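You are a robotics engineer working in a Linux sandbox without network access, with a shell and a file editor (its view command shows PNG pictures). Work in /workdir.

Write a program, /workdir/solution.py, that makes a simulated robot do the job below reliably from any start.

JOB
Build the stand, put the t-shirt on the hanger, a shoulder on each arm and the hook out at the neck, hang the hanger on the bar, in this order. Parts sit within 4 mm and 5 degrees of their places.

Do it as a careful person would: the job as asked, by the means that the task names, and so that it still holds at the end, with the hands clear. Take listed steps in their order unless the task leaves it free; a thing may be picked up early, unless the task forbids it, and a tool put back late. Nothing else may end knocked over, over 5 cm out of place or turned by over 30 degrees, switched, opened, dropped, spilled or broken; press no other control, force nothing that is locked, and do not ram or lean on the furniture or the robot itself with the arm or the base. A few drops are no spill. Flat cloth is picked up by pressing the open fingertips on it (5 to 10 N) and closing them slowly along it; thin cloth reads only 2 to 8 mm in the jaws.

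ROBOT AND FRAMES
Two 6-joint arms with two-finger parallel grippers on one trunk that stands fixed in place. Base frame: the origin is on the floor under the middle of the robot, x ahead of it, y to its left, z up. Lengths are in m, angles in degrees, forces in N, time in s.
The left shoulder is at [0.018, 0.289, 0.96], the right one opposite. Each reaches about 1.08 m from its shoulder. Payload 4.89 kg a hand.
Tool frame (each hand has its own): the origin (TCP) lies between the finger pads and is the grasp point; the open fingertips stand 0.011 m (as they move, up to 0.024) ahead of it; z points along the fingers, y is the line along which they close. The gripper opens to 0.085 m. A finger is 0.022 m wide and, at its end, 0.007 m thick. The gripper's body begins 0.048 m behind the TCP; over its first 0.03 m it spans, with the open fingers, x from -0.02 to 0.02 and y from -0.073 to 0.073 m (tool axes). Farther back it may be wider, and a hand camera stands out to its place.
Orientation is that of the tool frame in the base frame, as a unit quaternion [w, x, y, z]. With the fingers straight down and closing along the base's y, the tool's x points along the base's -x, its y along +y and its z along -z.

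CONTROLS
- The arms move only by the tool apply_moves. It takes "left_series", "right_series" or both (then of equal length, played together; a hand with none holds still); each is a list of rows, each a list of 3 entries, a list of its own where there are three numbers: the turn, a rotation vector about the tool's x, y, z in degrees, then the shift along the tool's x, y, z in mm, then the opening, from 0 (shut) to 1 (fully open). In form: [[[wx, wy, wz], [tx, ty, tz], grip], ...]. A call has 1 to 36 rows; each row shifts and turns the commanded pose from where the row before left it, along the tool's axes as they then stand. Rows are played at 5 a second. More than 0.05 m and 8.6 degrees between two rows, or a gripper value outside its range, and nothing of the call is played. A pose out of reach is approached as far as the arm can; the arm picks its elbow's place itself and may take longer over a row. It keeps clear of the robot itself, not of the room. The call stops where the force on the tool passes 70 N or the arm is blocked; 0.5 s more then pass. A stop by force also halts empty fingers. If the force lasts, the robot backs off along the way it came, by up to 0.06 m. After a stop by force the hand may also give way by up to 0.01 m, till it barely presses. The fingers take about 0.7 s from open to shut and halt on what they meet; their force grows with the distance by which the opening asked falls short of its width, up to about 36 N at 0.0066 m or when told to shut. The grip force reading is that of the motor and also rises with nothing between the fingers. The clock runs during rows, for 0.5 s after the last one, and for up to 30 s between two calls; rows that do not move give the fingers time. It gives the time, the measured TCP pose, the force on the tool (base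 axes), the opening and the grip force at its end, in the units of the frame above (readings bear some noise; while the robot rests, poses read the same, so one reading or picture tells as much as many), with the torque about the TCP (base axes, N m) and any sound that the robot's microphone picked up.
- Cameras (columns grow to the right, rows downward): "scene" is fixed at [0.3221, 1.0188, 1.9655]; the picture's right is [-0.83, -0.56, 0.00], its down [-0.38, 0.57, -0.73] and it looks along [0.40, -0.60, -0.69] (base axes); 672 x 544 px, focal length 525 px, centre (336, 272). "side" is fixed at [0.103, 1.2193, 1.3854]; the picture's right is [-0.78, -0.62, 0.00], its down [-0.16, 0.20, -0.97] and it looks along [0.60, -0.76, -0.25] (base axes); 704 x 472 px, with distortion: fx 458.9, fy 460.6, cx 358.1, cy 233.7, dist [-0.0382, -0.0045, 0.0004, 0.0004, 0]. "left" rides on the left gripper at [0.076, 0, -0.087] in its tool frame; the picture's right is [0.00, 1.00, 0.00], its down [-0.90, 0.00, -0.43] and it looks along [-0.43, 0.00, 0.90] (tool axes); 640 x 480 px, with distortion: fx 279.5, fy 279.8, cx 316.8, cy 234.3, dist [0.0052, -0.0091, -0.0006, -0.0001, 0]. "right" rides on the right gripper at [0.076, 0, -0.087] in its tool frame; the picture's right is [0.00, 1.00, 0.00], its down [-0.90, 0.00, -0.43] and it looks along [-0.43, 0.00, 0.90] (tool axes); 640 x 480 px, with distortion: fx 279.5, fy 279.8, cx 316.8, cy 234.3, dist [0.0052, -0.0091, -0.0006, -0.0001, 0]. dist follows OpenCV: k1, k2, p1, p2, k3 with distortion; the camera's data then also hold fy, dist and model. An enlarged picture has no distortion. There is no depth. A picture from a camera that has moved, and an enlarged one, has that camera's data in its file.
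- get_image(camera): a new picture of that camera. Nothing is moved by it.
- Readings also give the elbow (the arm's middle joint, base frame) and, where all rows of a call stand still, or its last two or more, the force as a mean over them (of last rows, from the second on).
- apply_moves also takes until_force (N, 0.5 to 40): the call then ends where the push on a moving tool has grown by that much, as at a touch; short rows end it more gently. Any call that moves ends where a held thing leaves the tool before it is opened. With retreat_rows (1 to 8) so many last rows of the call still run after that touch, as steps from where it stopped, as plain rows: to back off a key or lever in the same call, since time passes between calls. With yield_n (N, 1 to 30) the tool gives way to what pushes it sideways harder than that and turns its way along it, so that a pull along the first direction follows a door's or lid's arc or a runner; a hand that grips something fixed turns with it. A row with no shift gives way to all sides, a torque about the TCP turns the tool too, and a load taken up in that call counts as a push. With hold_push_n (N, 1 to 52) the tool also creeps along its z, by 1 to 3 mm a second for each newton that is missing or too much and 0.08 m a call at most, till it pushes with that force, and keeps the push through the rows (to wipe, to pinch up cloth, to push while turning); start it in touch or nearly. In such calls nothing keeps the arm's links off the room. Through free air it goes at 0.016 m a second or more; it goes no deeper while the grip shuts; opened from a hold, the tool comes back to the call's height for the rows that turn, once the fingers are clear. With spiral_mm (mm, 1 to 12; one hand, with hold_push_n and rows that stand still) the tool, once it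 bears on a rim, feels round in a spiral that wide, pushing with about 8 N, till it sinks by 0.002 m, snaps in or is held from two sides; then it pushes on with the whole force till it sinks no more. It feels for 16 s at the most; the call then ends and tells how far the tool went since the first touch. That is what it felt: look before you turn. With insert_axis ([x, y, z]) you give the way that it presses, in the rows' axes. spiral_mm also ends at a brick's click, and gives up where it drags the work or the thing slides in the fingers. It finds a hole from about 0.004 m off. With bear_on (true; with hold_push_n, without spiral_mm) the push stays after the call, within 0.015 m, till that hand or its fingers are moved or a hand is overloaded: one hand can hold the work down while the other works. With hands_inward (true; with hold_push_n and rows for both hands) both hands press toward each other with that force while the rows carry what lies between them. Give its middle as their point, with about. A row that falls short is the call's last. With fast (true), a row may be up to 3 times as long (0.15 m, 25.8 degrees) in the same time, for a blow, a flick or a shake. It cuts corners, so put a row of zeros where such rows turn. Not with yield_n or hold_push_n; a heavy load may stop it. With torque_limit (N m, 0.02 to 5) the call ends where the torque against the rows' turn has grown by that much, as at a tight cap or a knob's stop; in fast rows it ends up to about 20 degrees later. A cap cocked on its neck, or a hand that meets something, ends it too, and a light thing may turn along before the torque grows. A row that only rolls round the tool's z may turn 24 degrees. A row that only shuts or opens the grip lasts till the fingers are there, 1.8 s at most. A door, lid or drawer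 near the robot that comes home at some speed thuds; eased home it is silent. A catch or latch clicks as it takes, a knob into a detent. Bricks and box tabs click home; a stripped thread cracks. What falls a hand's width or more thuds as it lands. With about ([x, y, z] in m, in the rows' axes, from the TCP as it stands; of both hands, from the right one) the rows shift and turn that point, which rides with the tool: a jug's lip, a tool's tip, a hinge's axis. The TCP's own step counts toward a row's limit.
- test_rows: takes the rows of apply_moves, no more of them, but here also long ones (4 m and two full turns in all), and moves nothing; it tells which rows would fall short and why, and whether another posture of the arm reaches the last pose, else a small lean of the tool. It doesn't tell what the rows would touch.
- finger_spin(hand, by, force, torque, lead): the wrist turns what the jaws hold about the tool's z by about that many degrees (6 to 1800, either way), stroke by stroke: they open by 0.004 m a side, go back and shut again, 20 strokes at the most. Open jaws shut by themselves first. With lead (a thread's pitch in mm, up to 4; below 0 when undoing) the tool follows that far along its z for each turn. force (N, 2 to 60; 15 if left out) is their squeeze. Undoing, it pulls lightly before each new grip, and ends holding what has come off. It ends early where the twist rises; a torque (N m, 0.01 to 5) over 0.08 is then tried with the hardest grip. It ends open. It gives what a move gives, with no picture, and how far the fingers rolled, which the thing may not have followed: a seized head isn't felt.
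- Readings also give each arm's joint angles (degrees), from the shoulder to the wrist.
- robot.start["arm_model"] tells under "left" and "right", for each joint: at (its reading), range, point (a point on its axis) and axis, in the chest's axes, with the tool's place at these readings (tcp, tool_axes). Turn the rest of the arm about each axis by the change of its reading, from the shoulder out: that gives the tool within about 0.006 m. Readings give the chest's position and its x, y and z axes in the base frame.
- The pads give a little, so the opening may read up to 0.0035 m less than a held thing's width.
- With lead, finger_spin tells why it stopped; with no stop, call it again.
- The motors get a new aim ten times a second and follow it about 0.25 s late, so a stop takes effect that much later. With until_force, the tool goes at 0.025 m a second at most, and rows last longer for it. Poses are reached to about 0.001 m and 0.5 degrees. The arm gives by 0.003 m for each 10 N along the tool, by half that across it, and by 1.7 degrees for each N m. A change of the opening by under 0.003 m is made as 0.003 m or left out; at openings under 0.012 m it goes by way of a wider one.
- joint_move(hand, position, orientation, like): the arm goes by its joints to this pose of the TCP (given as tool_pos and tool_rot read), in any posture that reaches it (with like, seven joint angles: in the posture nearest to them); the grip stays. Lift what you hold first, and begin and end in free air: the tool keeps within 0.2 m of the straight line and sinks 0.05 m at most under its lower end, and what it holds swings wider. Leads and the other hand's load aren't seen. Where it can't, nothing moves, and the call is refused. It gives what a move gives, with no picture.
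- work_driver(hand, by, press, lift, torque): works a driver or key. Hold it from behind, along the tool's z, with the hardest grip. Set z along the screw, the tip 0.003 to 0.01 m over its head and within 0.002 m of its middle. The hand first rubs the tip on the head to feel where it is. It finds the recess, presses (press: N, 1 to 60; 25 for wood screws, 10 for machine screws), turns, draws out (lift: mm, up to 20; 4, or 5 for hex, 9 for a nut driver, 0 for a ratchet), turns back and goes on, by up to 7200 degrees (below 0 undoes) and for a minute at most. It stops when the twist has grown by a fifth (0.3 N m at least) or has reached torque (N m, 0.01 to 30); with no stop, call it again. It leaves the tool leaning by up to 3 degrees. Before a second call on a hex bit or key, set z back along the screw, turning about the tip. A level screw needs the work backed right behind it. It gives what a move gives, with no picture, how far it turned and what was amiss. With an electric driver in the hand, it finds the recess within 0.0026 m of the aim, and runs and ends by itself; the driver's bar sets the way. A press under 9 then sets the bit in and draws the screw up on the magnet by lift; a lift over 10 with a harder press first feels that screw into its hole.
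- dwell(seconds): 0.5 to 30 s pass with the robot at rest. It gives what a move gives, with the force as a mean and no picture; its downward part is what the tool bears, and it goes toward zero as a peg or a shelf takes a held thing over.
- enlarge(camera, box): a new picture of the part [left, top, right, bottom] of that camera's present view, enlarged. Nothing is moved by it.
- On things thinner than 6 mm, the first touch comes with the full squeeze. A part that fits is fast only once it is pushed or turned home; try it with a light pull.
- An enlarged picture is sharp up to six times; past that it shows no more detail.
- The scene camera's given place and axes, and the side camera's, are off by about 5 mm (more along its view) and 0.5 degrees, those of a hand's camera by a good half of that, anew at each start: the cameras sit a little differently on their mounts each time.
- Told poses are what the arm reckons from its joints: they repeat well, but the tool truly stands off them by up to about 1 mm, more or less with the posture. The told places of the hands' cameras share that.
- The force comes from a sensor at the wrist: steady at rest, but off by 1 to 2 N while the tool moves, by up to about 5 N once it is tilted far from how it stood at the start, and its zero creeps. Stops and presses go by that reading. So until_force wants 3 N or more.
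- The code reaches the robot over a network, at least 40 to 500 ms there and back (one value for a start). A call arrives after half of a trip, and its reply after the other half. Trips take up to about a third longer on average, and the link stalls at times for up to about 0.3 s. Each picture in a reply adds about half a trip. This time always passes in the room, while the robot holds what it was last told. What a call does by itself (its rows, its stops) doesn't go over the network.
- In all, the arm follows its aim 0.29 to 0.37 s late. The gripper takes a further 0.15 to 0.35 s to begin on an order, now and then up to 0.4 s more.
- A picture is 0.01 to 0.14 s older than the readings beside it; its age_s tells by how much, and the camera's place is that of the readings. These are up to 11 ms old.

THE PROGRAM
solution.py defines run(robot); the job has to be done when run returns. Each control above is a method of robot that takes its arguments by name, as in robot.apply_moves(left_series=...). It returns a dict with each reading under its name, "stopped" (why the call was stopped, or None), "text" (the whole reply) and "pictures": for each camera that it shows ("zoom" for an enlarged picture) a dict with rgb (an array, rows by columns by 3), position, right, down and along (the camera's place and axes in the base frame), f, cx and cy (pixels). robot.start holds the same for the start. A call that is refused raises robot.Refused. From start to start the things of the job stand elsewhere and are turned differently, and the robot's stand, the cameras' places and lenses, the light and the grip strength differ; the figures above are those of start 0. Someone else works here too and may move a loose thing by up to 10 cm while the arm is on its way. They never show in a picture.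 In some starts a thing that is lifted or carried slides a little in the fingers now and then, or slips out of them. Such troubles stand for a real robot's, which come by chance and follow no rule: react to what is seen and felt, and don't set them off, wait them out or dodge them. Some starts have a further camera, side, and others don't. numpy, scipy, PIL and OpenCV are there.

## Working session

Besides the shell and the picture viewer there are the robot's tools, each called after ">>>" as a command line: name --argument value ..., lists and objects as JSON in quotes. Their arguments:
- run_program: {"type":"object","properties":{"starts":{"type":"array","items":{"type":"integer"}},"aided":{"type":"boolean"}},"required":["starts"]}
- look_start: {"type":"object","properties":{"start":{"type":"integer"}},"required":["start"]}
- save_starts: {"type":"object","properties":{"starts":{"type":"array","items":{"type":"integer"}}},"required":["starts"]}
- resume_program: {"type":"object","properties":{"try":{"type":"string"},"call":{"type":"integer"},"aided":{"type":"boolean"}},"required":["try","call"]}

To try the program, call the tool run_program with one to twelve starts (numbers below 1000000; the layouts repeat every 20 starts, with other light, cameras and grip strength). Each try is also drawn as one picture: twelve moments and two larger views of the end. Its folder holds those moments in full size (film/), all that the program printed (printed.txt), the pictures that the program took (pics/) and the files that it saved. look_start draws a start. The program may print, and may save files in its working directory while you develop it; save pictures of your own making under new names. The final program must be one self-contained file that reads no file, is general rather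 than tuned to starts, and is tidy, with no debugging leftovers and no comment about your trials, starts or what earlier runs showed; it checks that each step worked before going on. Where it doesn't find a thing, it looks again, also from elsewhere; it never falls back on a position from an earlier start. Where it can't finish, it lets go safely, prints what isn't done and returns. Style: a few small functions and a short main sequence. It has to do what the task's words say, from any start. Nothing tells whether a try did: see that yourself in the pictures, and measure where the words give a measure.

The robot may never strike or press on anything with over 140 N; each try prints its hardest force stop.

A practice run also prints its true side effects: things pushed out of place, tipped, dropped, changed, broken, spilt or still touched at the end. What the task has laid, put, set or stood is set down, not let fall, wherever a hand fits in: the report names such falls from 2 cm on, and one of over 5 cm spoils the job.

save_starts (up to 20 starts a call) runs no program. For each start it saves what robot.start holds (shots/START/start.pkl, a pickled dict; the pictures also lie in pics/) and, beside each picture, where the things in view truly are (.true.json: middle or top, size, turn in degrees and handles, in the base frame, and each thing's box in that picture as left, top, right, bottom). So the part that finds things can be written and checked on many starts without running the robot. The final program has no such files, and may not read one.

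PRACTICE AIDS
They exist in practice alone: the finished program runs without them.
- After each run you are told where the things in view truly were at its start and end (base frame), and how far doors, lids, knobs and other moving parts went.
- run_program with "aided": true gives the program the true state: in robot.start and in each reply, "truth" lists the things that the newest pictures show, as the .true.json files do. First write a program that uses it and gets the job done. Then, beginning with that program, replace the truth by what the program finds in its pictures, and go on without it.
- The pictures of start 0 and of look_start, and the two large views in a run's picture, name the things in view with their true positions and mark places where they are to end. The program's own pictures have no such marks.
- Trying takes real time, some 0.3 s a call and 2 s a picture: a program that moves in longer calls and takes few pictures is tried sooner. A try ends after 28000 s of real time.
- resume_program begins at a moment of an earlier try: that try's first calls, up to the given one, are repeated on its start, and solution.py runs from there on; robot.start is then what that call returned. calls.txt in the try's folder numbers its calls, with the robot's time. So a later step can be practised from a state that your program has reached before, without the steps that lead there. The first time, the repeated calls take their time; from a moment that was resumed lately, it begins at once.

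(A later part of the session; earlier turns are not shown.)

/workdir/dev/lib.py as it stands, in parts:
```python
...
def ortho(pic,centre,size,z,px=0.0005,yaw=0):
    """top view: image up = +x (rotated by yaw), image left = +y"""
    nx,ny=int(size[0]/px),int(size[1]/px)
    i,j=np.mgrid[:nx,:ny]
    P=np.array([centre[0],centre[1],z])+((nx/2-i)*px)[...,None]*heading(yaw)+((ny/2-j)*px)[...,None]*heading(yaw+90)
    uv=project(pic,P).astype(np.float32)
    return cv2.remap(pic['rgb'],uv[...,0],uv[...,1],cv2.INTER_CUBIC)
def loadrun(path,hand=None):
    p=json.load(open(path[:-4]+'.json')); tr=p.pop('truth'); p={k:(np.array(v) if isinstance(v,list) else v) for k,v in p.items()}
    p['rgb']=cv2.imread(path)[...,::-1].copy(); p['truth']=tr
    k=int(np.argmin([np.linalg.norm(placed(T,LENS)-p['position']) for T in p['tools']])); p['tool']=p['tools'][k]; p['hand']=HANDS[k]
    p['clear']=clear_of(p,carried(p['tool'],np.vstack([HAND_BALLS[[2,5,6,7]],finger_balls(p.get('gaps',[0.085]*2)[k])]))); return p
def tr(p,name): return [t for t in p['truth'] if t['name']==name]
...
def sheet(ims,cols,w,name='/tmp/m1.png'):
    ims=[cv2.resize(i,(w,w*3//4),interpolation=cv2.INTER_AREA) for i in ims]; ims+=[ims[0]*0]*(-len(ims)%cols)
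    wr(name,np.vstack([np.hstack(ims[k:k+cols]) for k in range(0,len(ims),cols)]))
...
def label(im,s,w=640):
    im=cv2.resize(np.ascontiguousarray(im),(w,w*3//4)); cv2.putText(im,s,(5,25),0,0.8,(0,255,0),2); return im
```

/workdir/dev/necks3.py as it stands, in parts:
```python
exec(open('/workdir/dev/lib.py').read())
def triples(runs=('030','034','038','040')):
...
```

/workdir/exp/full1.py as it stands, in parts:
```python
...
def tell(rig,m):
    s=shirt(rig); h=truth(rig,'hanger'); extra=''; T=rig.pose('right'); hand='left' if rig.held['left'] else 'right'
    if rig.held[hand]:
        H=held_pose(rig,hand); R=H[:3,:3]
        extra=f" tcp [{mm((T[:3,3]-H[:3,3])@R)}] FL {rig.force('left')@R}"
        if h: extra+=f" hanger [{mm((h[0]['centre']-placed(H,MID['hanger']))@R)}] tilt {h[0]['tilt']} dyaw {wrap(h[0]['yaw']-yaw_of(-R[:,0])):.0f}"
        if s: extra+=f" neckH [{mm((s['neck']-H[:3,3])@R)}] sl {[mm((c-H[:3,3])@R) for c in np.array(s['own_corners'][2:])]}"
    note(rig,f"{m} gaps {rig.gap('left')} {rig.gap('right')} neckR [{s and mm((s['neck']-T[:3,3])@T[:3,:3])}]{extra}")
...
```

>>> run_program --starts '[267,268,269,270,271,272,273,274,275,276,277,278]' --aided true

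```text
start 267: the program ran to its end; ended at 167 s after 84 calls; force stops 0; side effects: cr top is still touched; picture: runs/043_start267/film.png
truly, at the start (base frame, m): rail base middle [0.906, -0.087, 0.751], turned -91.0 degrees; steel tube middle [0.848, -0.406, 0.746], turned -72.0 degrees; steel tube middle [0.875, -0.486, 0.746], turned -72.0 degrees; tube joiner middle [0.691, -0.111, 0.758], turned 82.0 degrees; side hook middle [0.691, 0.234, 0.731], turned 100.0 degrees; post head middle [0.629, 0.164, 0.756], turned 148.0 degrees; steel tube middle [0.861, -0.446, 0.746], turned -72.0 degrees; steel tube middle [0.888, -0.525, 0.746], turned -72.0 degrees; tube joiner middle [0.634, -0.219, 0.758], turned 113.0 degrees; side hook middle [0.686, 0.077, 0.731], turned -143.0 degrees; post head middle [0.677, 0.006, 0.756], turned 97.0 degrees; top bar middle [0.901, -0.565, 0.746], turned 18.0 degrees; end knob middle [0.826, 0.212, 0.732], turned 62.0 degrees; end knob middle [0.635, -0.288, 0.732], turned -77.0 degrees; t-shirt middle [0.729, 0.39, 0.755], its own corners (two of the hem, then the upper outer ends) [[0.696, 0.373, 0.734], [0.662, 0.402, 0.721], [0.707, 0.345, 0.721], [0.642, 0.457, 0.721]], the middle of its top edge [0.771, 0.405, 0.722], 15% lying open; hanger middle [0.991, 0.378, 0.742], turned -88.0 degrees
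truly, at the end (base frame, m): rail base middle [0.906, -0.087, 0.751], turned -91.0 degrees; steel tube middle [0.848, -0.406, 0.746], turned -72.0 degrees; steel tube middle [0.875, -0.486, 0.746], turned -72.0 degrees; tube joiner middle [0.691, -0.111, 0.758], turned 82.0 degrees; side hook middle [0.682, 0.239, 0.731], turned 125.0 degrees; post head middle [0.629, 0.164, 0.756], turned 148.0 degrees; steel tube middle [0.861, -0.446, 0.746], turned -72.0 degrees; steel tube middle [0.888, -0.525, 0.746], turned -72.0 degrees; tube joiner middle [0.634, -0.219, 0.758], turned 113.0 degrees; side hook middle [0.686, 0.077, 0.731], turned -143.0 degrees; post head middle [0.677, 0.006, 0.756], turned 97.0 degrees; top bar middle [0.901, -0.565, 0.746], turned 18.0 degrees; end knob middle [0.826, 0.212, 0.732], turned 62.0 degrees; end knob middle [0.635, -0.288, 0.732], turned -77.0 degrees; t-shirt middle [0.594, 0.221, 1.121], its own corners (two of the hem, then the upper outer ends) [[0.518, 0.188, 0.854], [0.627, 0.176, 0.966], [0.649, 0.233, 1.315], [0.573, 0.285, 0.989]], the middle of its top edge [0.668, 0.245, 1.227], 10% lying open; hanger middle [0.991, 0.378, 0.742], turned -88.0 degrees

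start 268: the program ran to its end; ended at 132 s after 77 calls; force stops 0; side effects: cr top is still touched; picture: runs/043_start268/film.png
truly, at the start (base frame, m): rail base middle [0.899, -0.039, 0.751], turned -92.0 degrees; steel tube middle [0.849, -0.319, 0.746], turned -97.0 degrees; steel tube middle [0.839, -0.402, 0.746], turned -97.0 degrees; tube joiner middle [0.58, -0.116, 0.758], turned -146.0 degrees; side hook middle [0.777, 0.262, 0.731], turned 169.0 degrees; post head middle [0.672, -0.109, 0.756], turned -125.0 degrees; steel tube middle [0.844, -0.361, 0.746], turned -97.0 degrees; steel tube middle [0.834, -0.444, 0.746], turned -97.0 degrees; tube joiner middle [0.592, -0.259, 0.758], turned 116.0 degrees; side hook middle [0.665, 0.106, 0.731], turned -63.0 degrees; post head middle [0.643, -0.234, 0.756], turned -7.0 degrees; top bar middle [0.829, -0.486, 0.746], turned -7.0 degrees; end knob middle [0.785, 0.353, 0.732], turned 167.0 degrees; end knob middle [0.674, 0.238, 0.732], turned -50.0 degrees; t-shirt middle [0.679, 0.44, 0.755], its own corners (two of the hem, then the upper outer ends) [[0.646, 0.423, 0.734], [0.612, 0.452, 0.721], [0.657, 0.395, 0.721], [0.592, 0.507, 0.721]], the middle of its top edge [0.721, 0.455, 0.722], 15% lying open; hanger middle [0.974, 0.439, 0.742], turned -93.0 degrees
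truly, at the end (base frame, m): rail base middle [0.899, -0.039, 0.751], turned -92.0 degrees; steel tube middle [0.849, -0.319, 0.746], turned -97.0 degrees; steel tube middle [0.839, -0.402, 0.746], turned -97.0 degrees; tube joiner middle [0.58, -0.116, 0.758], turned -146.0 degrees; side hook middle [0.777, 0.262, 0.731], turned 169.0 degrees; post head middle [0.672, -0.109, 0.756], turned -125.0 degrees; steel tube middle [0.844, -0.361, 0.746], turned -97.0 degrees; steel tube middle [0.834, -0.444, 0.746], turned -97.0 degrees; tube joiner middle [0.592, -0.259, 0.758], turned 116.0 degrees; side hook middle [0.665, 0.106, 0.731], turned -63.0 degrees; post head middle [0.643, -0.234, 0.756], turned -7.0 degrees; top bar middle [0.829, -0.486, 0.746], turned -7.0 degrees; end knob middle [0.785, 0.353, 0.732], turned 167.0 degrees; end knob middle [0.612, 0.375, 0.732], turned 102.0 degrees; t-shirt middle [0.592, 0.238, 1.079], its own corners (two of the hem, then the upper outer ends) [[0.521, 0.231, 0.794], [0.601, 0.172, 0.941], [0.586, 0.191, 1.316], [0.634, 0.237, 0.906]], the middle of its top edge [0.66, 0.291, 1.183], 9% lying open; hanger middle [0.974, 0.439, 0.742], turned -93.0 degrees

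start 269: the program ran to its end; ended at 184 s after 88 calls; force stops 0; side effects: cr top is still touched; picture: runs/043_start269/film.png
truly, at the start (base frame, m): rail base middle [0.915, -0.058, 0.751], turned -87.0 degrees; steel tube middle [0.836, -0.399, 0.746], turned -99.0 degrees; steel tube middle [0.822, -0.482, 0.746], turned -99.0 degrees; tube joiner middle [0.628, -0.267, 0.758], turned -98.0 degrees; side hook middle [0.639, 0.267, 0.731], turned -156.0 degrees; post head middle [0.633, 0.117, 0.756], turned -66.0 degrees; steel tube middle [0.829, -0.441, 0.746], turned -99.0 degrees; steel tube middle [0.816, -0.524, 0.746], turned -99.0 degrees; tube joiner middle [0.624, -0.132, 0.758], turned -156.0 degrees; side hook middle [0.717, 0.074, 0.731], turned 11.0 degrees; post head middle [0.615, -0.041, 0.756], turned -31.0 degrees; top bar middle [0.809, -0.565, 0.746], turned -9.0 degrees; end knob middle [0.694, -0.057, 0.732], turned -77.0 degrees; end knob middle [0.699, -0.193, 0.732], turned 98.0 degrees; t-shirt middle [0.729, 0.39, 0.755], its own corners (two of the hem, then the upper outer ends) [[0.696, 0.373, 0.734], [0.662, 0.402, 0.721], [0.707, 0.345, 0.721], [0.642, 0.457, 0.721]], the middle of its top edge [0.771, 0.405, 0.722], 15% lying open; hanger middle [0.994, 0.387, 0.742], turned -105.0 degrees
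truly, at the end (base frame, m): rail base middle [0.915, -0.058, 0.751], turned -87.0 degrees; steel tube middle [0.836, -0.399, 0.746], turned -99.0 degrees; steel tube middle [0.822, -0.482, 0.746], turned -99.0 degrees; tube joiner middle [0.628, -0.267, 0.758], turned -98.0 degrees; side hook middle [0.63, 0.281, 0.731], turned -173.0 degrees; post head middle [0.607, 0.18, 0.756], turned 93.0 degrees; steel tube middle [0.829, -0.441, 0.746], turned -99.0 degrees; steel tube middle [0.816, -0.524, 0.746], turned -99.0 degrees; tube joiner middle [0.624, -0.132, 0.758], turned -156.0 degrees; side hook middle [0.658, 0.258, 0.731], turned -14.0 degrees; post head middle [0.615, -0.041, 0.756], turned -31.0 degrees; top bar middle [0.809, -0.565, 0.746], turned -9.0 degrees; end knob middle [0.694, -0.057, 0.732], turned -77.0 degrees; end knob middle [0.699, -0.193, 0.732], turned 98.0 degrees; t-shirt middle [0.615, 0.257, 1.075], its own corners (two of the hem, then the upper outer ends) [[0.569, 0.25, 0.995], [0.562, 0.257, 0.818], [0.621, 0.281, 0.834], [0.605, 0.267, 1.358]], the middle of its top edge [0.646, 0.191, 1.08], 11% lying open; hanger middle [0.994, 0.387, 0.742], turned -105.0 degrees

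start 270: the program ran to its end; ended at 109 s after 61 calls; force stops 0; side effects: cr top is still touched; picture: runs/043_start270/film.png
truly, at the start (base frame, m): rail base middle [0.913, -0.038, 0.751], turned -94.0 degrees; steel tube middle [0.789, -0.389, 0.746], turned -86.0 degrees; steel tube middle [0.796, -0.473, 0.746], turned -86.0 degrees; tube joiner middle [0.566, -0.222, 0.758], turned -100.0 degrees; side hook middle [0.654, 0.189, 0.731], turned 110.0 degrees; post head middle [0.604, -0.005, 0.756], turned -42.0 degrees; steel tube middle [0.792, -0.431, 0.746], turned -86.0 degrees; steel tube middle [0.799, -0.515, 0.746], turned -86.0 degrees; tube joiner middle [0.672, -0.149, 0.758], turned 15.0 degrees; side hook middle [0.722, 0.036, 0.731], turned -66.0 degrees; post head middle [0.649, -0.308, 0.756], turned 75.0 degrees; top bar middle [0.802, -0.556, 0.746], turned 4.0 degrees; end knob middle [0.735, 0.206, 0.732], turned 78.0 degrees; end knob middle [0.621, 0.059, 0.732], turned -176.0 degrees; t-shirt middle [0.679, 0.39, 0.755], its own corners (two of the hem, then the upper outer ends) [[0.646, 0.373, 0.734], [0.612, 0.402, 0.721], [0.657, 0.345, 0.721], [0.592, 0.457, 0.721]], the middle of its top edge [0.721, 0.405, 0.722], 15% lying open; hanger middle [0.997, 0.413, 0.742], turned -96.0 degrees
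truly, at the end (base frame, m): rail base middle [0.913, -0.038, 0.751], turned -94.0 degrees; steel tube middle [0.789, -0.389, 0.746], turned -86.0 degrees; steel tube middle [0.796, -0.473, 0.746], turned -86.0 degrees; tube joiner middle [0.566, -0.222, 0.758], turned -100.0 degrees; side hook middle [0.638, 0.206, 0.731], turned 127.0 degrees; post head middle [0.604, -0.005, 0.756], turned -42.0 degrees; steel tube middle [0.792, -0.431, 0.746], turned -86.0 degrees; steel tube middle [0.799, -0.515, 0.746], turned -86.0 degrees; tube joiner middle [0.672, -0.149, 0.758], turned 15.0 degrees; side hook middle [0.722, 0.036, 0.731], turned -66.0 degrees; post head middle [0.649, -0.308, 0.756], turned 75.0 degrees; top bar middle [0.802, -0.556, 0.746], turned 4.0 degrees; end knob middle [0.74, 0.206, 0.732], turned 8.0 degrees; end knob middle [0.621, 0.059, 0.732], turned -176.0 degrees; t-shirt middle [0.615, 0.266, 1.126], its own corners (two of the hem, then the upper outer ends) [[0.674, 0.262, 0.997], [0.559, 0.235, 1.234], [0.571, 0.227, 1.134], [0.541, 0.294, 0.888]], the middle of its top edge [0.71, 0.233, 1.004], 11% lying open; hanger middle [0.997, 0.413, 0.742], turned -96.0 degrees

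start 271: the program ran to its end; ended at 113 s after 58 calls; force stops 0; side effects: cr top is still touched; picture: runs/043_start271/film.png
truly, at the start (base frame, m): rail base middle [0.901, -0.022, 0.751], turned -84.0 degrees; steel tube middle [0.722, -0.319, 0.746], turned -95.0 degrees; steel tube middle [0.714, -0.403, 0.746], turned -95.0 degrees; tube joiner middle [0.579, -0.046, 0.758], turned 108.0 degrees; side hook middle [0.661, 0.289, 0.731], turned -171.0 degrees; post head middle [0.693, 0.211, 0.756], turned 38.0 degrees; steel tube middle [0.718, -0.361, 0.746], turned -95.0 degrees; steel tube middle [0.71, -0.445, 0.746], turned -95.0 degrees; tube joiner middle [0.602, -0.229, 0.758], turned 92.0 degrees; side hook middle [0.688, 0.061, 0.731], turned 152.0 degrees; post head middle [0.602, 0.065, 0.756], turned 39.0 degrees; top bar middle [0.706, -0.486, 0.746], turned -5.0 degrees; end knob middle [0.708, -0.043, 0.732], turned -41.0 degrees; end knob middle [0.599, -0.147, 0.732], turned -152.0 degrees; t-shirt middle [0.679, 0.44, 0.755], its own corners (two of the hem, then the upper outer ends) [[0.646, 0.423, 0.734], [0.612, 0.452, 0.721], [0.657, 0.395, 0.721], [0.592, 0.507, 0.721]], the middle of its top edge [0.721, 0.455, 0.722], 15% lying open; hanger middle [0.92, 0.479, 0.742], turned -98.0 degrees
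truly, at the end (base frame, m): rail base middle [0.901, -0.022, 0.751], turned -84.0 degrees; steel tube middle [0.722, -0.319, 0.746], turned -95.0 degrees; steel tube middle [0.714, -0.403, 0.746], turned -95.0 degrees; tube joiner middle [0.579, -0.046, 0.758], turned 108.0 degrees; side hook middle [0.604, 0.344, 0.731], turned -124.0 degrees; post head middle [0.694, 0.21, 0.756], turned 37.0 degrees; steel tube middle [0.718, -0.361, 0.746], turned -95.0 degrees; steel tube middle [0.71, -0.445, 0.746], turned -95.0 degrees; tube joiner middle [0.602, -0.229, 0.758], turned 92.0 degrees; side hook middle [0.688, 0.061, 0.731], turned 152.0 degrees; post head middle [0.602, 0.065, 0.756], turned 39.0 degrees; top bar middle [0.706, -0.486, 0.746], turned -5.0 degrees; end knob middle [0.708, -0.043, 0.732], turned -41.0 degrees; end knob middle [0.599, -0.147, 0.732], turned -152.0 degrees; t-shirt middle [0.596, 0.248, 1.074], its own corners (two of the hem, then the upper outer ends) [[0.576, 0.299, 0.781], [0.568, 0.181, 0.925], [0.602, 0.208, 1.311], [0.617, 0.225, 0.91]], the middle of its top edge [0.648, 0.184, 1.193], 9% lying open; hanger middle [0.92, 0.479, 0.742], turned -98.0 degrees

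start 272: the program ran to its end; ended at 179 s after 100 calls; force stops 0; side effects: cr top is still touched; picture: runs/043_start272/film.png
truly, at the start (base frame, m): rail base middle [0.888, 0.003, 0.751], turned -86.0 degrees; steel tube middle [0.799, -0.341, 0.746], turned -98.0 degrees; steel tube middle [0.787, -0.424, 0.746], turned -98.0 degrees; tube joiner middle [0.667, -0.083, 0.758], turned 2.0 degrees; side hook middle [0.581, 0.193, 0.731], turned 139.0 degrees; post head middle [0.707, 0.103, 0.756], turned -75.0 degrees; steel tube middle [0.793, -0.382, 0.746], turned -98.0 degrees; steel tube middle [0.78, -0.465, 0.746], turned -98.0 degrees; tube joiner middle [0.575, -0.275, 0.758], turned 94.0 degrees; side hook middle [0.624, 0.071, 0.731], turned -159.0 degrees; post head middle [0.625, -0.149, 0.756], turned -9.0 degrees; top bar middle [0.774, -0.507, 0.746], turned -8.0 degrees; end knob middle [0.726, 0.284, 0.732], turned -157.0 degrees; end knob middle [0.705, 0.003, 0.732], turned -31.0 degrees; t-shirt middle [0.679, 0.44, 0.755], its own corners (two of the hem, then the upper outer ends) [[0.646, 0.423, 0.734], [0.612, 0.452, 0.721], [0.657, 0.395, 0.721], [0.592, 0.507, 0.721]], the middle of its top edge [0.721, 0.455, 0.722], 15% lying open; hanger middle [1.012, 0.449, 0.742], turned -88.0 degrees
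truly, at the end (base frame, m): rail base middle [0.888, 0.003, 0.751], turned -86.0 degrees; steel tube middle [0.799, -0.341, 0.746], turned -98.0 degrees; steel tube middle [0.787, -0.424, 0.746], turned -98.0 degrees; tube joiner middle [0.667, -0.083, 0.758], turned 2.0 degrees; side hook middle [0.581, 0.193, 0.731], turned 140.0 degrees; post head middle [0.688, 0.238, 0.733], turned 59.0 degrees; steel tube middle [0.793, -0.382, 0.746], turned -98.0 degrees; steel tube middle [0.78, -0.465, 0.746], turned -98.0 degrees; tube joiner middle [0.575, -0.275, 0.758], turned 94.0 degrees; side hook middle [0.624, 0.105, 0.731], turned 128.0 degrees; post head middle [0.625, -0.149, 0.756], turned -9.0 degrees; top bar middle [0.774, -0.507, 0.746], turned -8.0 degrees; end knob middle [0.713, 0.258, 0.732], turned -40.0 degrees; end knob middle [0.637, 0.352, 0.732], turned -110.0 degrees; t-shirt middle [0.61, 0.255, 1.074], its own corners (two of the hem, then the upper outer ends) [[0.611, 0.193, 1.001], [0.538, 0.239, 0.813], [0.58, 0.233, 0.833], [0.579, 0.26, 1.359]], the middle of its top edge [0.688, 0.254, 1.078], 10% lying open; hanger middle [1.012, 0.449, 0.742], turned -88.0 degrees

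start 273: the program ran to its end; ended at 133 s after 58 calls; force stops 0; side effects: cr top is still touched; picture: runs/043_start273/film.png
truly, at the start (base frame, m): rail base middle [0.927, -0.067, 0.751], turned -91.0 degrees; steel tube middle [0.936, -0.385, 0.746], turned -106.0 degrees; steel tube middle [0.913, -0.466, 0.746], turned -106.0 degrees; tube joiner middle [0.685, -0.362, 0.758], turned -106.0 degrees; side hook middle [0.693, 0.154, 0.731], turned 17.0 degrees; post head middle [0.763, 0.026, 0.756], turned 8.0 degrees; steel tube middle [0.925, -0.425, 0.746], turned -106.0 degrees; steel tube middle [0.902, -0.506, 0.746], turned -106.0 degrees; tube joiner middle [0.672, -0.178, 0.758], turned -143.0 degrees; side hook middle [0.675, -0.056, 0.731], turned -11.0 degrees; post head middle [0.659, -0.288, 0.756], turned 102.0 degrees; top bar middle [0.89, -0.546, 0.746], turned -16.0 degrees; end knob middle [0.594, -0.068, 0.732], turned 83.0 degrees; end knob middle [0.696, -0.113, 0.732], turned 77.0 degrees; t-shirt middle [0.729, 0.39, 0.755], its own corners (two of the hem, then the upper outer ends) [[0.696, 0.373, 0.734], [0.662, 0.402, 0.721], [0.707, 0.345, 0.721], [0.642, 0.457, 0.721]], the middle of its top edge [0.771, 0.405, 0.722], 15% lying open; hanger middle [0.999, 0.378, 0.742], turned -78.0 degrees
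truly, at the end (base frame, m): rail base middle [0.927, -0.067, 0.751], turned -91.0 degrees; steel tube middle [0.936, -0.385, 0.746], turned -106.0 degrees; steel tube middle [0.913, -0.466, 0.746], turned -106.0 degrees; tube joiner middle [0.685, -0.362, 0.758], turned -106.0 degrees; side hook middle [0.693, 0.154, 0.731], turned 17.0 degrees; post head middle [0.763, 0.026, 0.756], turned 8.0 degrees; steel tube middle [0.925, -0.425, 0.746], turned -106.0 degrees; steel tube middle [0.902, -0.506, 0.746], turned -106.0 degrees; tube joiner middle [0.672, -0.178, 0.758], turned -143.0 degrees; side hook middle [0.675, -0.056, 0.731], turned -11.0 degrees; post head middle [0.659, -0.288, 0.756], turned 102.0 degrees; top bar middle [0.89, -0.546, 0.746], turned -16.0 degrees; end knob middle [0.594, -0.068, 0.732], turned 83.0 degrees; end knob middle [0.696, -0.113, 0.732], turned 77.0 degrees; t-shirt middle [0.596, 0.25, 1.067], its own corners (two of the hem, then the upper outer ends) [[0.522, 0.264, 0.794], [0.603, 0.205, 0.967], [0.585, 0.242, 1.374], [0.628, 0.254, 0.85]], the middle of its top edge [0.652, 0.17, 1.12], 11% lying open; hanger middle [0.999, 0.378, 0.742], turned -78.0 degrees

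start 274: the program ran to its end; ended at 153 s after 84 calls; force stops 0; side effects: none; picture: runs/043_start274/film.png
truly, at the start (base frame, m): rail base middle [0.897, 0.083, 0.751], turned -93.0 degrees; steel tube middle [0.862, -0.228, 0.746], turned -97.0 degrees; steel tube middle [0.852, -0.311, 0.746], turned -97.0 degrees; tube joiner middle [0.713, -0.129, 0.758], turned -115.0 degrees; side hook middle [0.645, 0.336, 0.731], turned 156.0 degrees; post head middle [0.65, -0.045, 0.756], turned 82.0 degrees; steel tube middle [0.857, -0.27, 0.746], turned -97.0 degrees; steel tube middle [0.847, -0.353, 0.746], turned -97.0 degrees; tube joiner middle [0.672, 0.272, 0.758], turned 73.0 degrees; side hook middle [0.648, 0.171, 0.731], turned -119.0 degrees; post head middle [0.631, 0.1, 0.756], turned -7.0 degrees; top bar middle [0.842, -0.395, 0.746], turned -7.0 degrees; end knob middle [0.673, 0.008, 0.732], turned 117.0 degrees; end knob middle [0.57, 0.166, 0.732], turned -84.0 degrees; t-shirt middle [0.679, 0.54, 0.755], its own corners (two of the hem, then the upper outer ends) [[0.646, 0.523, 0.734], [0.612, 0.552, 0.721], [0.657, 0.495, 0.721], [0.592, 0.607, 0.721]], the middle of its top edge [0.721, 0.555, 0.722], 15% lying open; hanger middle [0.969, 0.581, 0.742], turned -83.0 degrees
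truly, at the end (base frame, m): rail base middle [0.897, 0.083, 0.751], turned -93.0 degrees; steel tube middle [0.862, -0.228, 0.746], turned -97.0 degrees; steel tube middle [0.852, -0.311, 0.746], turned -97.0 degrees; tube joiner middle [0.713, -0.129, 0.758], turned -115.0 degrees; side hook middle [0.639, 0.338, 0.731], turned 161.0 degrees; post head middle [0.65, -0.045, 0.756], turned 82.0 degrees; steel tube middle [0.857, -0.27, 0.746], turned -97.0 degrees; steel tube middle [0.847, -0.353, 0.746], turned -97.0 degrees; tube joiner middle [0.645, 0.308, 0.758], turned 142.0 degrees; side hook middle [0.648, 0.171, 0.731], turned -119.0 degrees; post head middle [0.631, 0.1, 0.756], turned -7.0 degrees; top bar middle [0.842, -0.395, 0.746], turned -7.0 degrees; end knob middle [0.673, 0.008, 0.732], turned 117.0 degrees; end knob middle [0.569, 0.165, 0.732], turned -132.0 degrees; t-shirt middle [0.591, 0.235, 0.75], its own corners (two of the hem, then the upper outer ends) [[0.641, 0.269, 0.721], [0.575, 0.125, 0.721], [0.616, 0.239, 0.754], [0.509, 0.239, 0.711]], the middle of its top edge [0.694, 0.271, 0.742], 17% lying open; hanger middle [0.969, 0.581, 0.742], turned -83.0 degrees

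start 275: the program ran to its end; ended at 144 s after 71 calls; force stops 0; side effects: cr top is still touched; picture: runs/043_start275/film.png
truly, at the start (base frame, m): rail base middle [0.926, -0.033, 0.751], turned -89.0 degrees; steel tube middle [0.833, -0.377, 0.746], turned -109.0 degrees; steel tube middle [0.806, -0.457, 0.746], turned -109.0 degrees; tube joiner middle [0.626, -0.34, 0.758], turned 73.0 degrees; side hook middle [0.746, 0.07, 0.731], turned 81.0 degrees; post head middle [0.623, -0.11, 0.756], turned -22.0 degrees; steel tube middle [0.819, -0.417, 0.746], turned -109.0 degrees; steel tube middle [0.792, -0.496, 0.746], turned -109.0 degrees; tube joiner middle [0.597, 0.053, 0.758], turned -141.0 degrees; side hook middle [0.656, -0.019, 0.731], turned 55.0 degrees; post head middle [0.644, 0.219, 0.756], turned 25.0 degrees; top bar middle [0.778, -0.536, 0.746], turned -19.0 degrees; end knob middle [0.734, -0.114, 0.732], turned -14.0 degrees; end knob middle [0.585, 0.153, 0.732], turned -40.0 degrees; t-shirt middle [0.679, 0.39, 0.755], its own corners (two of the hem, then the upper outer ends) [[0.646, 0.373, 0.734], [0.612, 0.402, 0.721], [0.657, 0.345, 0.721], [0.592, 0.457, 0.721]], the middle of its top edge [0.721, 0.405, 0.722], 15% lying open; hanger middle [0.936, 0.423, 0.742], turned -82.0 degrees
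truly, at the end (base frame, m): rail base middle [0.926, -0.033, 0.751], turned -89.0 degrees; steel tube middle [0.833, -0.377, 0.746], turned -109.0 degrees; steel tube middle [0.806, -0.457, 0.746], turned -109.0 degrees; tube joiner middle [0.626, -0.34, 0.758], turned 73.0 degrees; side hook middle [0.668, 0.262, 0.731], turned 93.0 degrees; post head middle [0.623, -0.11, 0.756], turned -22.0 degrees; steel tube middle [0.819, -0.417, 0.746], turned -109.0 degrees; steel tube middle [0.792, -0.496, 0.746], turned -109.0 degrees; tube joiner middle [0.597, 0.053, 0.758], turned -141.0 degrees; side hook middle [0.652, -0.017, 0.731], turned 67.0 degrees; post head middle [0.621, 0.286, 0.756], turned 52.0 degrees; top bar middle [0.778, -0.536, 0.746], turned -19.0 degrees; end knob middle [0.734, -0.114, 0.732], turned -14.0 degrees; end knob middle [0.585, 0.153, 0.732], turned -40.0 degrees; t-shirt middle [0.59, 0.251, 1.081], its own corners (two of the hem, then the upper outer ends) [[0.607, 0.223, 0.991], [0.618, 0.197, 0.822], [0.588, 0.31, 0.851], [0.559, 0.234, 1.358]], the middle of its top edge [0.678, 0.212, 1.105], 12% lying open; hanger middle [0.936, 0.423, 0.742], turned -82.0 degrees

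start 276: the program ran to its end; ended at 125 s after 58 calls; force stops 0; side effects: cr top is still touched; picture: runs/043_start276/film.png
truly, at the start (base frame, m): rail base middle [0.915, 0.01, 0.751], turned -88.0 degrees; steel tube middle [0.781, -0.299, 0.746], turned -99.0 degrees; steel tube middle [0.768, -0.382, 0.746], turned -99.0 degrees; tube joiner middle [0.606, -0.146, 0.758], turned -57.0 degrees; side hook middle [0.582, 0.128, 0.731], turned -69.0 degrees; post head middle [0.633, 0.003, 0.756], turned -35.0 degrees; steel tube middle [0.774, -0.34, 0.746], turned -99.0 degrees; steel tube middle [0.761, -0.423, 0.746], turned -99.0 degrees; tube joiner middle [0.713, -0.148, 0.758], turned -42.0 degrees; side hook middle [0.704, 0.043, 0.731], turned 68.0 degrees; post head middle [0.673, -0.062, 0.756], turned -80.0 degrees; top bar middle [0.755, -0.465, 0.746], turned -9.0 degrees; end knob middle [0.742, 0.278, 0.732], turned 118.0 degrees; end knob middle [0.713, 0.193, 0.732], turned -64.0 degrees; t-shirt middle [0.679, 0.44, 0.755], its own corners (two of the hem, then the upper outer ends) [[0.646, 0.423, 0.734], [0.612, 0.452, 0.721], [0.657, 0.395, 0.721], [0.592, 0.507, 0.721]], the middle of its top edge [0.721, 0.455, 0.722], 15% lying open; hanger middle [0.967, 0.482, 0.742], turned -101.0 degrees
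truly, at the end (base frame, m): rail base middle [0.915, 0.01, 0.751], turned -88.0 degrees; steel tube middle [0.781, -0.299, 0.746], turned -99.0 degrees; steel tube middle [0.768, -0.382, 0.746], turned -99.0 degrees; tube joiner middle [0.606, -0.146, 0.758], turned -57.0 degrees; side hook middle [0.582, 0.128, 0.731], turned -69.0 degrees; post head middle [0.633, 0.003, 0.756], turned -35.0 degrees; steel tube middle [0.774, -0.34, 0.746], turned -99.0 degrees; steel tube middle [0.761, -0.423, 0.746], turned -99.0 degrees; tube joiner middle [0.713, -0.148, 0.758], turned -42.0 degrees; side hook middle [0.704, 0.043, 0.731], turned 68.0 degrees; post head middle [0.673, -0.062, 0.756], turned -80.0 degrees; top bar middle [0.755, -0.465, 0.746], turned -9.0 degrees; end knob middle [0.78, 0.312, 0.732], turned -125.0 degrees; end knob middle [0.693, 0.407, 0.732], turned -160.0 degrees; t-shirt middle [0.596, 0.259, 1.128], its own corners (two of the hem, then the upper outer ends) [[0.63, 0.244, 0.99], [0.571, 0.193, 1.237], [0.556, 0.231, 1.146], [0.572, 0.313, 0.87]], the middle of its top edge [0.619, 0.187, 1.01], 11% lying open; hanger middle [0.967, 0.482, 0.742], turned -101.0 degrees

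start 277: the program ran to its end; ended at 111 s after 58 calls; force stops 0; side effects: cr top is still touched; picture: runs/043_start277/film.png
truly, at the start (base frame, m): rail base middle [0.91, -0.022, 0.751], turned -91.0 degrees; steel tube middle [0.869, -0.35, 0.746], turned -109.0 degrees; steel tube middle [0.842, -0.43, 0.746], turned -109.0 degrees; tube joiner middle [0.586, -0.051, 0.758], turned -75.0 degrees; side hook middle [0.616, 0.185, 0.731], turned 61.0 degrees; post head middle [0.68, -0.215, 0.756], turned -137.0 degrees; steel tube middle [0.856, -0.39, 0.746], turned -109.0 degrees; steel tube middle [0.828, -0.469, 0.746], turned -109.0 degrees; tube joiner middle [0.627, -0.282, 0.758], turned -169.0 degrees; side hook middle [0.641, 0.008, 0.731], turned -88.0 degrees; post head middle [0.593, 0.0, 0.756], turned 57.0 degrees; top bar middle [0.815, -0.509, 0.746], turned -19.0 degrees; end knob middle [0.696, 0.287, 0.732], turned -158.0 degrees; end knob middle [0.689, -0.068, 0.732], turned -129.0 degrees; t-shirt middle [0.679, 0.44, 0.755], its own corners (two of the hem, then the upper outer ends) [[0.646, 0.423, 0.734], [0.612, 0.452, 0.721], [0.657, 0.395, 0.721], [0.592, 0.507, 0.721]], the middle of its top edge [0.721, 0.455, 0.722], 15% lying open; hanger middle [0.956, 0.479, 0.742], turned -75.0 degrees
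truly, at the end (base frame, m): rail base middle [0.91, -0.022, 0.751], turned -91.0 degrees; steel tube middle [0.869, -0.35, 0.746], turned -109.0 degrees; steel tube middle [0.842, -0.43, 0.746], turned -109.0 degrees; tube joiner middle [0.586, -0.051, 0.758], turned -75.0 degrees; side hook middle [0.615, 0.195, 0.731], turned 79.0 degrees; post head middle [0.68, -0.215, 0.756], turned -137.0 degrees; steel tube middle [0.856, -0.39, 0.746], turned -109.0 degrees; steel tube middle [0.828, -0.469, 0.746], turned -109.0 degrees; tube joiner middle [0.627, -0.282, 0.758], turned -169.0 degrees; side hook middle [0.641, 0.008, 0.731], turned -88.0 degrees; post head middle [0.593, 0.0, 0.756], turned 57.0 degrees; top bar middle [0.815, -0.509, 0.746], turned -19.0 degrees; end knob middle [0.644, 0.358, 0.732], turned -58.0 degrees; end knob middle [0.689, -0.068, 0.732], turned -129.0 degrees; t-shirt middle [0.587, 0.249, 1.085], its own corners (two of the hem, then the upper outer ends) [[0.567, 0.224, 0.791], [0.639, 0.194, 0.927], [0.607, 0.211, 1.291], [0.628, 0.272, 0.926]], the middle of its top edge [0.646, 0.221, 1.213], 9% lying open; hanger middle [0.956, 0.479, 0.742], turned -75.0 degrees

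start 278: the program ran to its end; ended at 140 s after 71 calls; force stops 0; side effects: cr top is still touched; picture: runs/043_start278/film.png
truly, at the start (base frame, m): rail base middle [0.916, -0.052, 0.751], turned -87.0 degrees; steel tube middle [0.789, -0.367, 0.746], turned -96.0 degrees; steel tube middle [0.78, -0.45, 0.746], turned -96.0 degrees; tube joiner middle [0.712, -0.055, 0.758], turned -129.0 degrees; side hook middle [0.759, 0.232, 0.731], turned 14.0 degrees; post head middle [0.613, 0.11, 0.756], turned -83.0 degrees; steel tube middle [0.785, -0.409, 0.746], turned -96.0 degrees; steel tube middle [0.776, -0.492, 0.746], turned -96.0 degrees; tube joiner middle [0.631, -0.099, 0.758], turned 137.0 degrees; side hook middle [0.673, 0.032, 0.731], turned 139.0 degrees; post head middle [0.584, 0.174, 0.756], turned -172.0 degrees; top bar middle [0.771, -0.534, 0.746], turned -6.0 degrees; end knob middle [0.577, 0.289, 0.732], turned -178.0 degrees; end knob middle [0.637, -0.158, 0.732], turned -29.0 degrees; t-shirt middle [0.679, 0.39, 0.755], its own corners (two of the hem, then the upper outer ends) [[0.646, 0.373, 0.734], [0.612, 0.402, 0.721], [0.657, 0.345, 0.721], [0.592, 0.457, 0.721]], the middle of its top edge [0.721, 0.405, 0.722], 15% lying open; hanger middle [0.956, 0.388, 0.742], turned -81.0 degrees
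truly, at the end (base frame, m): rail base middle [0.916, -0.052, 0.751], turned -87.0 degrees; steel tube middle [0.789, -0.367, 0.746], turned -96.0 degrees; steel tube middle [0.78, -0.45, 0.746], turned -96.0 degrees; tube joiner middle [0.712, -0.055, 0.758], turned -129.0 degrees; side hook middle [0.718, 0.362, 0.731], turned -57.0 degrees; post head middle [0.613, 0.11, 0.756], turned -83.0 degrees; steel tube middle [0.785, -0.409, 0.746], turned -96.0 degrees; steel tube middle [0.776, -0.492, 0.746], turned -96.0 degrees; tube joiner middle [0.631, -0.099, 0.758], turned 137.0 degrees; side hook middle [0.651, 0.131, 0.731], turned 107.0 degrees; post head middle [0.584, 0.174, 0.756], turned -172.0 degrees; top bar middle [0.771, -0.534, 0.746], turned -6.0 degrees; end knob middle [0.536, 0.367, 0.732], turned 140.0 degrees; end knob middle [0.637, -0.158, 0.732], turned -29.0 degrees; t-shirt middle [0.611, 0.263, 1.065], its own corners (two of the hem, then the upper outer ends) [[0.623, 0.27, 0.977], [0.648, 0.252, 0.804], [0.605, 0.289, 0.823], [0.607, 0.262, 1.379]], the middle of its top edge [0.682, 0.228, 1.086], 10% lying open; hanger middle [0.956, 0.388, 0.742], turned -81.0 degrees
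```

```bash
cd /workdir; for f in runs/043_start*/log.txt; do echo "$(dirname $f | cut -c6-): $(grep "] neck \(az\|none\)\|pinch_collar\|put_sleeve_down\|hoist_sleeve\|lay_down\|!!\|RESULT\|] sleeve" $f | sed 's/^[^]]*] //; s/neckR \[[^]]*\]//; s/pinch_collar gaps [0-9.]*/P/; s/hoist_sleeve gaps/H/; s/0.08[45][0-9]*//; s/put_sleeve_down.*/DOWN/; s/lay_down.*/LAY/; s/neck //; s/sleeve \[[^]]*\] err/s/; s/  */ /g; s/) (.*/)/' | tr '\n' '|')"; done | cut -c1-420
```

```text
043_start267: s [-1,-2,-1] |H 0.002 |DOWN|s [-41,-18,10] |H 0.002 |az -157 err [-10,99,-143] [0. 0.54 1.11] (-66,77,143)|none [0.53 0.16 0.16] (-18,75,144)|az -92 err [32,29,-145] [0.36 0.5 0.38] (-113,73,145)|P 0.0201 -> False|none [0.76 0.2 0.2 ] (-119,65,143)|az -153 err [-24,85,-142] [0. 0.5 1.18] (-75,73,142)|none [0.48 0.1 0.12] (-22,70,143)|!! Failed('the is not in sight') |
043_start268: s [2,-1,-1] |H 0.0021 |DOWN|s [-141,-62,12] |H 0.0015 |none [0.87 0.26 0.07] (40,89,108)|az -99 err [75,119,-109] [0.61 0.44 0.37] (82,75,109)|P 0.0199 -> False|none [0.1 0.1 0.11] (97,78,109)|none [0. 0. 0.36] (130,72,110)|az -143 err [37,119,-100] [1.05 1.05 1.02] (0,81,100)|!! Failed('the is not in sight') |
043_start269: s [3,-2,-1] |H 0.002 |az -105 err [0,-3,-5] [0.37 0.8 1.09] (-109,53,5)|P 0.0017 -> True|LAY|s [0,-7,9] |H 0.0023 |az -140 err [13,89,7] [0.04 0.63 0.63] (-19,65,-7)|none [0.32 0.22 0.17] (33,57,-6)|az -51 err [2,-0,2] [1.1 1.13 1.28] (-51,75,-3)|P 0.0223 -> False|az -51 err [1,0,2] [0.84 1.23 1.36] (-53,74,-2)|P 0.0223 -> False|RESULT False |
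043_start270: s [4,-1,-1] |H 0.0023 |DOWN|s [5,6,12] |H 0.0023 |none [0.27 0.22 0.01] (46,88,-87)|none [0.04 0.02 0. ] (114,78,-88)|az -78 err [20,92,81] [0.86 0.86 0.24] (-6,101,-81)|P 0.0017 -> True|RESULT True |
043_start271: s [-1,-2,-1] |H 0.0015 |DOWN|s [-161,-32,12] |H 0.0015 |none [0.29 0.15 0.13] (-12,76,109)|none [0. 0.01 0.56] (20,66,109)|az -142 err [10,60,-113] [1.05 0.49 0.25] (-92,75,113)|!! Failed('the is not in sight') |
043_start272: s [1,-1,-1] |H 0.0021 |az -76 err [1,0,-9] [0.55 0.75 1.06] (-80,47,9)|P 0.0199 -> False|az -68 err [4,0,-9] [0.48 0.7 1.1 ] (-72,45,9)|P 0.0017 -> True|LAY|s [0,-4,-1] |H 0.0021 |none [0.38 0.26 0.05] (62,72,-10)|none [0. 0. 0.5] (125,70,-11)|az -59 err [-0,80,5] [0.7 0.93 0.8 ] (6,87,-5)|P 0.0225 -> False|az -75 err [-1,96,5] [0.58 0.89 0.44] (6,86,-5)|P 0.0229 -> False|RESULT False |
043_start273: s [0,-1,-1] |H 0.002 |DOWN|s [-14,-5,6] |H 0.0027 |az -157 err [19,108,-37] [0.24 0.63 0.87] (-50,89,37)|none [0.5 0.29 0.24] (-8,87,38)|none [0.73 0.16 0.09] (-109,87,40)|!! Failed('the is not in sight') |
043_start274: s [1,-1,-1] |H 0.0021 |DOWN|s [-18,-16,12] |H 0.0032 |none [0.66 0.15 0.29] (-37,36,5)|az -137 err [-10,94,-6] [0.49 0.98 0.49] (-12,34,6)|az -94 err [-24,80,-7] [0.57 0.54 0.01] (17,31,7)|P 0.0199 -> False|none [0.83 0.04 0.01] (32,25,4)|none [0.85 0.05 0.01] (33,24,4)|az -156 err [8,94,35] [0.71 0.82 0.71] (-41,65,-34)|!! Failed('the is not in sight') |
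043_start275: s [2,-1,-1] |H 0.0019 |az -110 err [4,-0,-2] [0.95 1.06 0.85] (-112,73,2)|P 0.0016 -> True|LAY|s [-21,-17,10] |H 0.004 |az -166 err [39,116,-21] [0.02 0.64 1.05] (-28,84,22)|none [0.21 0.21 0. ] (28,72,22)|none [0.43 0.24 0.27] (-61,86,24)|!! Failed('the is not in sight') |
043_start276: s [3,-2,-1] |H 0.0028 |DOWN|s [-5,1,12] |H 0.0024 |az -137 err [-10,93,73] [-0.01 1.07 0.91] (-30,56,-73)|none [0.66 0.18 0. ] (5,52,-76)|az -138 err [-40,38,69] [0. 0.76 0.75] (-89,59,-70)|!! Failed('the is not in sight') |
043_start277: s [2,-1,-1] |H 0.0019 |DOWN|s [-172,-22,3] |H 0.0022 |az -168 err [12,80,-132] [0.07 0.48 0.65] (-46,55,132)|none [0.24 0.09 0. ] (13,44,132)|none [0.31 0.28 0.17] (-65,54,132)|!! Failed('the is not in sight') |
043_start278: s [4,-3,-1] |H 0.0032 |az -81 err [2,-2,-12] [0.88 0.57 0.7 ] (-88,50,12)|P 0.002 -> True|LAY|s [10,2,5] |H 0.0024 |none [0.11 0.01 0.01] (44,71,-1)|none [0.06 0.02 0. ] (101,60,-2)|az -11 err [-1,2,-3] [0.98 0.67 0. ] (-8,81,3)|!! Failed('the is not in sight') |
```

```bash
cd /workdir; python3 - <<'E'
exec(open('dev/lib.py').read())
ims=[]
for s in range(267,279):
    fs=sorted(glob.glob(f'runs/043_start{s}/*_heap*.png'))[2:4]; ps=[loadrun(f) for f in fs]; t=tr(ps[0],'t-shirt')[0]
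    c=np.array([0.66,0.42 if s%20%3 else 0.25]); px=0.0014
    im=ortho(ps[0],c,(0.525,0.7),0.725,px); im=(255*(im/255.)**0.6).astype(np.uint8).copy()
    def mark(p,col,txt=''):
        u=(int(250-(p[1]-c[1])/px),int(187-(p[0]-c[0])/px)); cv2.circle(im,u,4,col,-1); cv2.putText(im,txt,(u[0]+4,u[1]),0,0.5,col,1)
    for k,q in enumerate(t['own_corners']): mark(q,(0,255,255),str(k))
    mark(t['neck'],(255,255,0),'N')
    import re
    tip=np.array(re.findall(r'\] sleeve \[([^]]*)\]',open(f'runs/043_start{s}/log.txt').read())[1].split(),float); mark(tip,(0,255,0))
    ims.append(label(im,str(s),500))
sheet(ims,4,500)
E
```

```text
(no output)
```

View /tmp/m1.png

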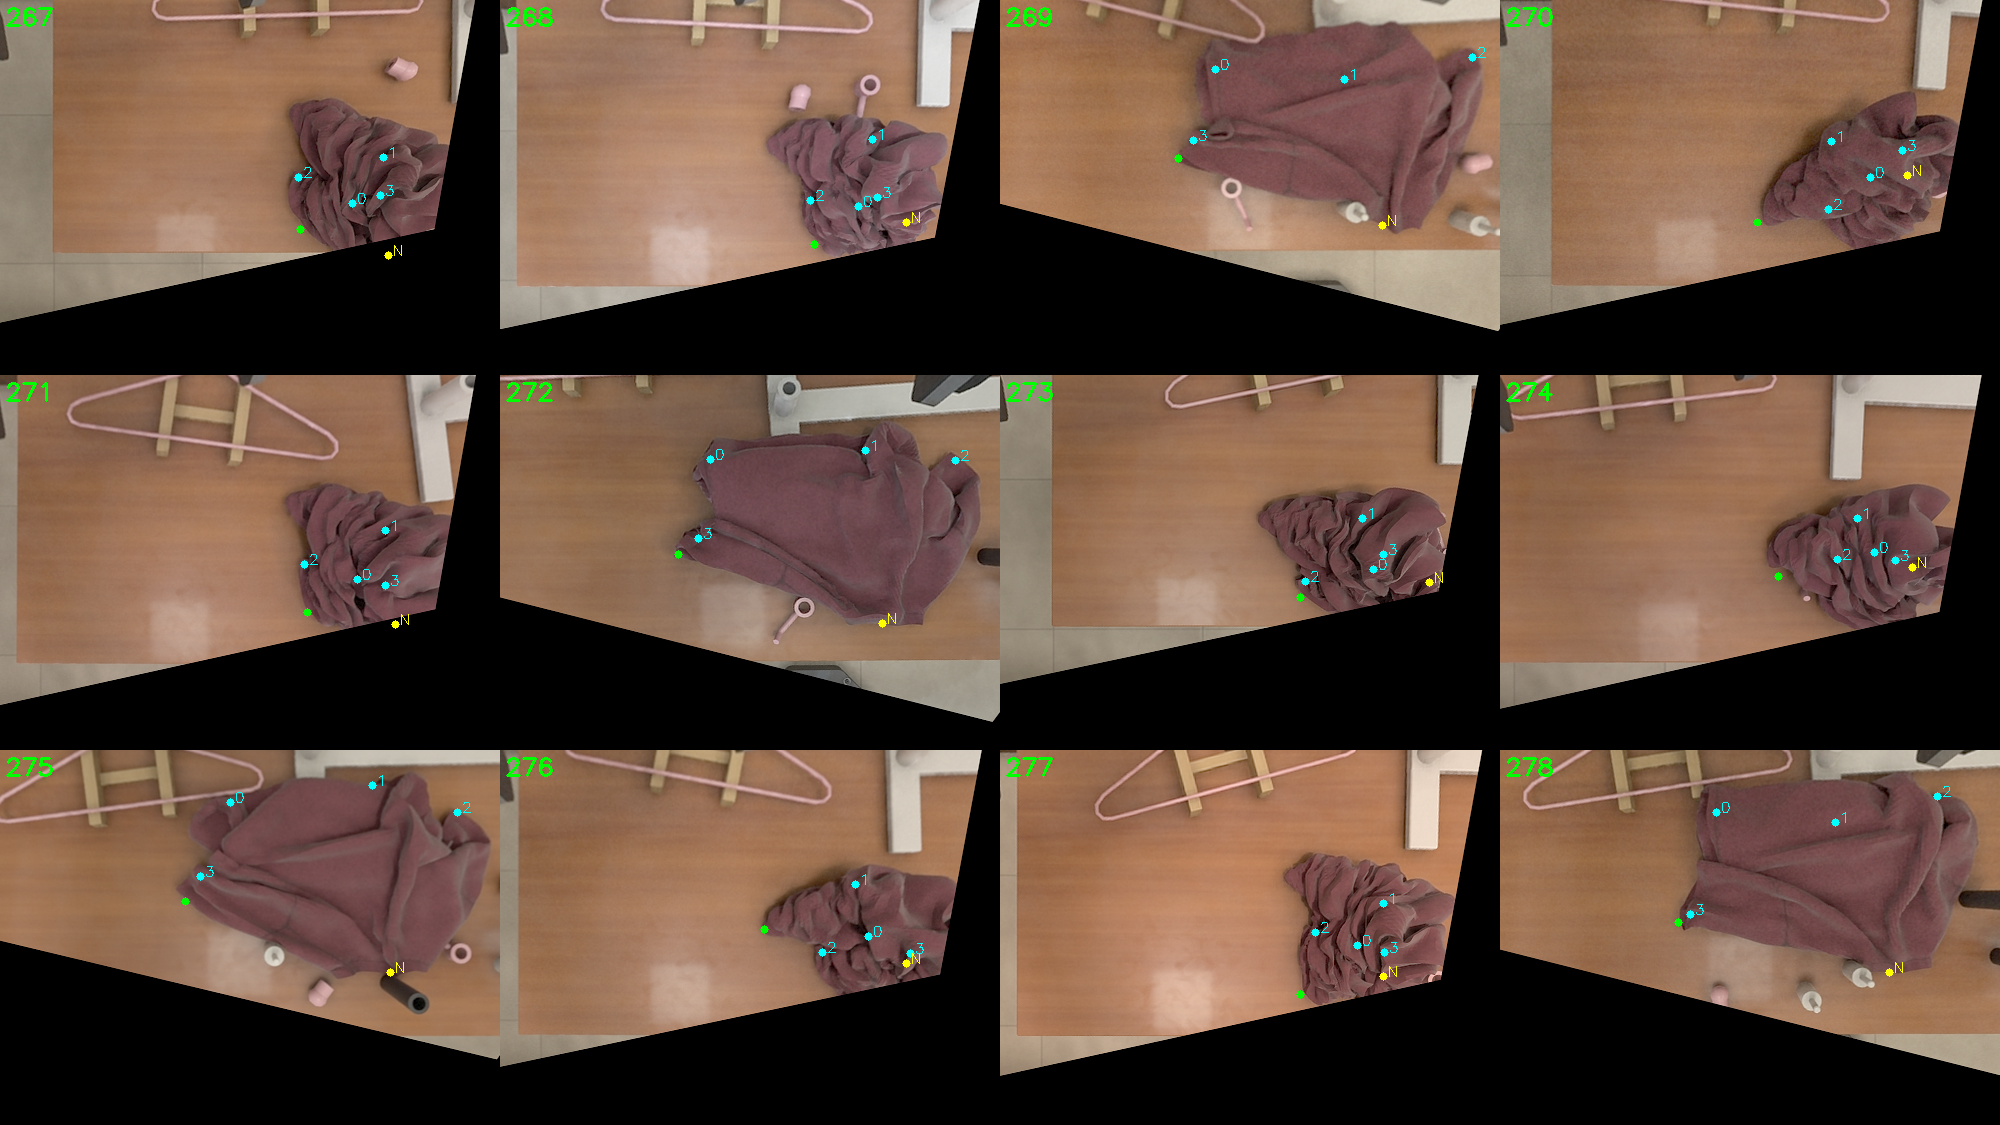

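```bash
cd /workdir; grep -h -B1 "put_sleeve_down" runs/043_start26[78]/log.txt | cut -c1-260; awk '$2>55 && $2<90' runs/043_start267/calls.txt | tr '\n' ';'; cat src/b_kin.py | sed -n '/^def slack/,$p'
```

```text
[06:01:41 t=58.8] hoist_sleeve gaps 0.002 0.0851 neckR [-24,9,118] 
[06:04:06 t=64.4] put_sleeve_down gaps 0.0221 0.0851 neckR [284,46,299] 
--
[06:01:57 t=52.1] hoist_sleeve gaps 0.0021 0.0851 neckR [-30,-20,124] 
[06:04:10 t=57.1] put_sleeve_down gaps 0.022 0.0851 neckR [277,-9,285] 
24 58.8 s apply_moves;25 61.6 s apply_moves;26 63.3 s apply_moves;27 64.4 s apply_moves;28 64.7 s enlarge;29 69.4 s apply_moves;30 69.8 s enlarge;31 71.7 s apply_moves;32 72.0 s enlarge;33 73.2 s apply_moves;34 77.0 s apply_moves;35 78.6 s apply_moves;36 84.5 s apply_moves;def slack(q):
    """How far, in degrees, a posture is from the joints' ends, the stretched elbow and lined-up axes."""
    if q is None:
        return -100.0
    ahead = np.sin(np.radians([q[1], q[1] + q[2], 90 + q[1] + q[2] - q[3]])) @ [UPPER, FORE, WRIST]
    return float(min(*(q - LIMITS[:, 0]), *(LIMITS[:, 1] - q), q[2] - 12, abs(q[4]) - 15, 165 - abs(q[4]), 400 * (ahead - 0.08)))
```

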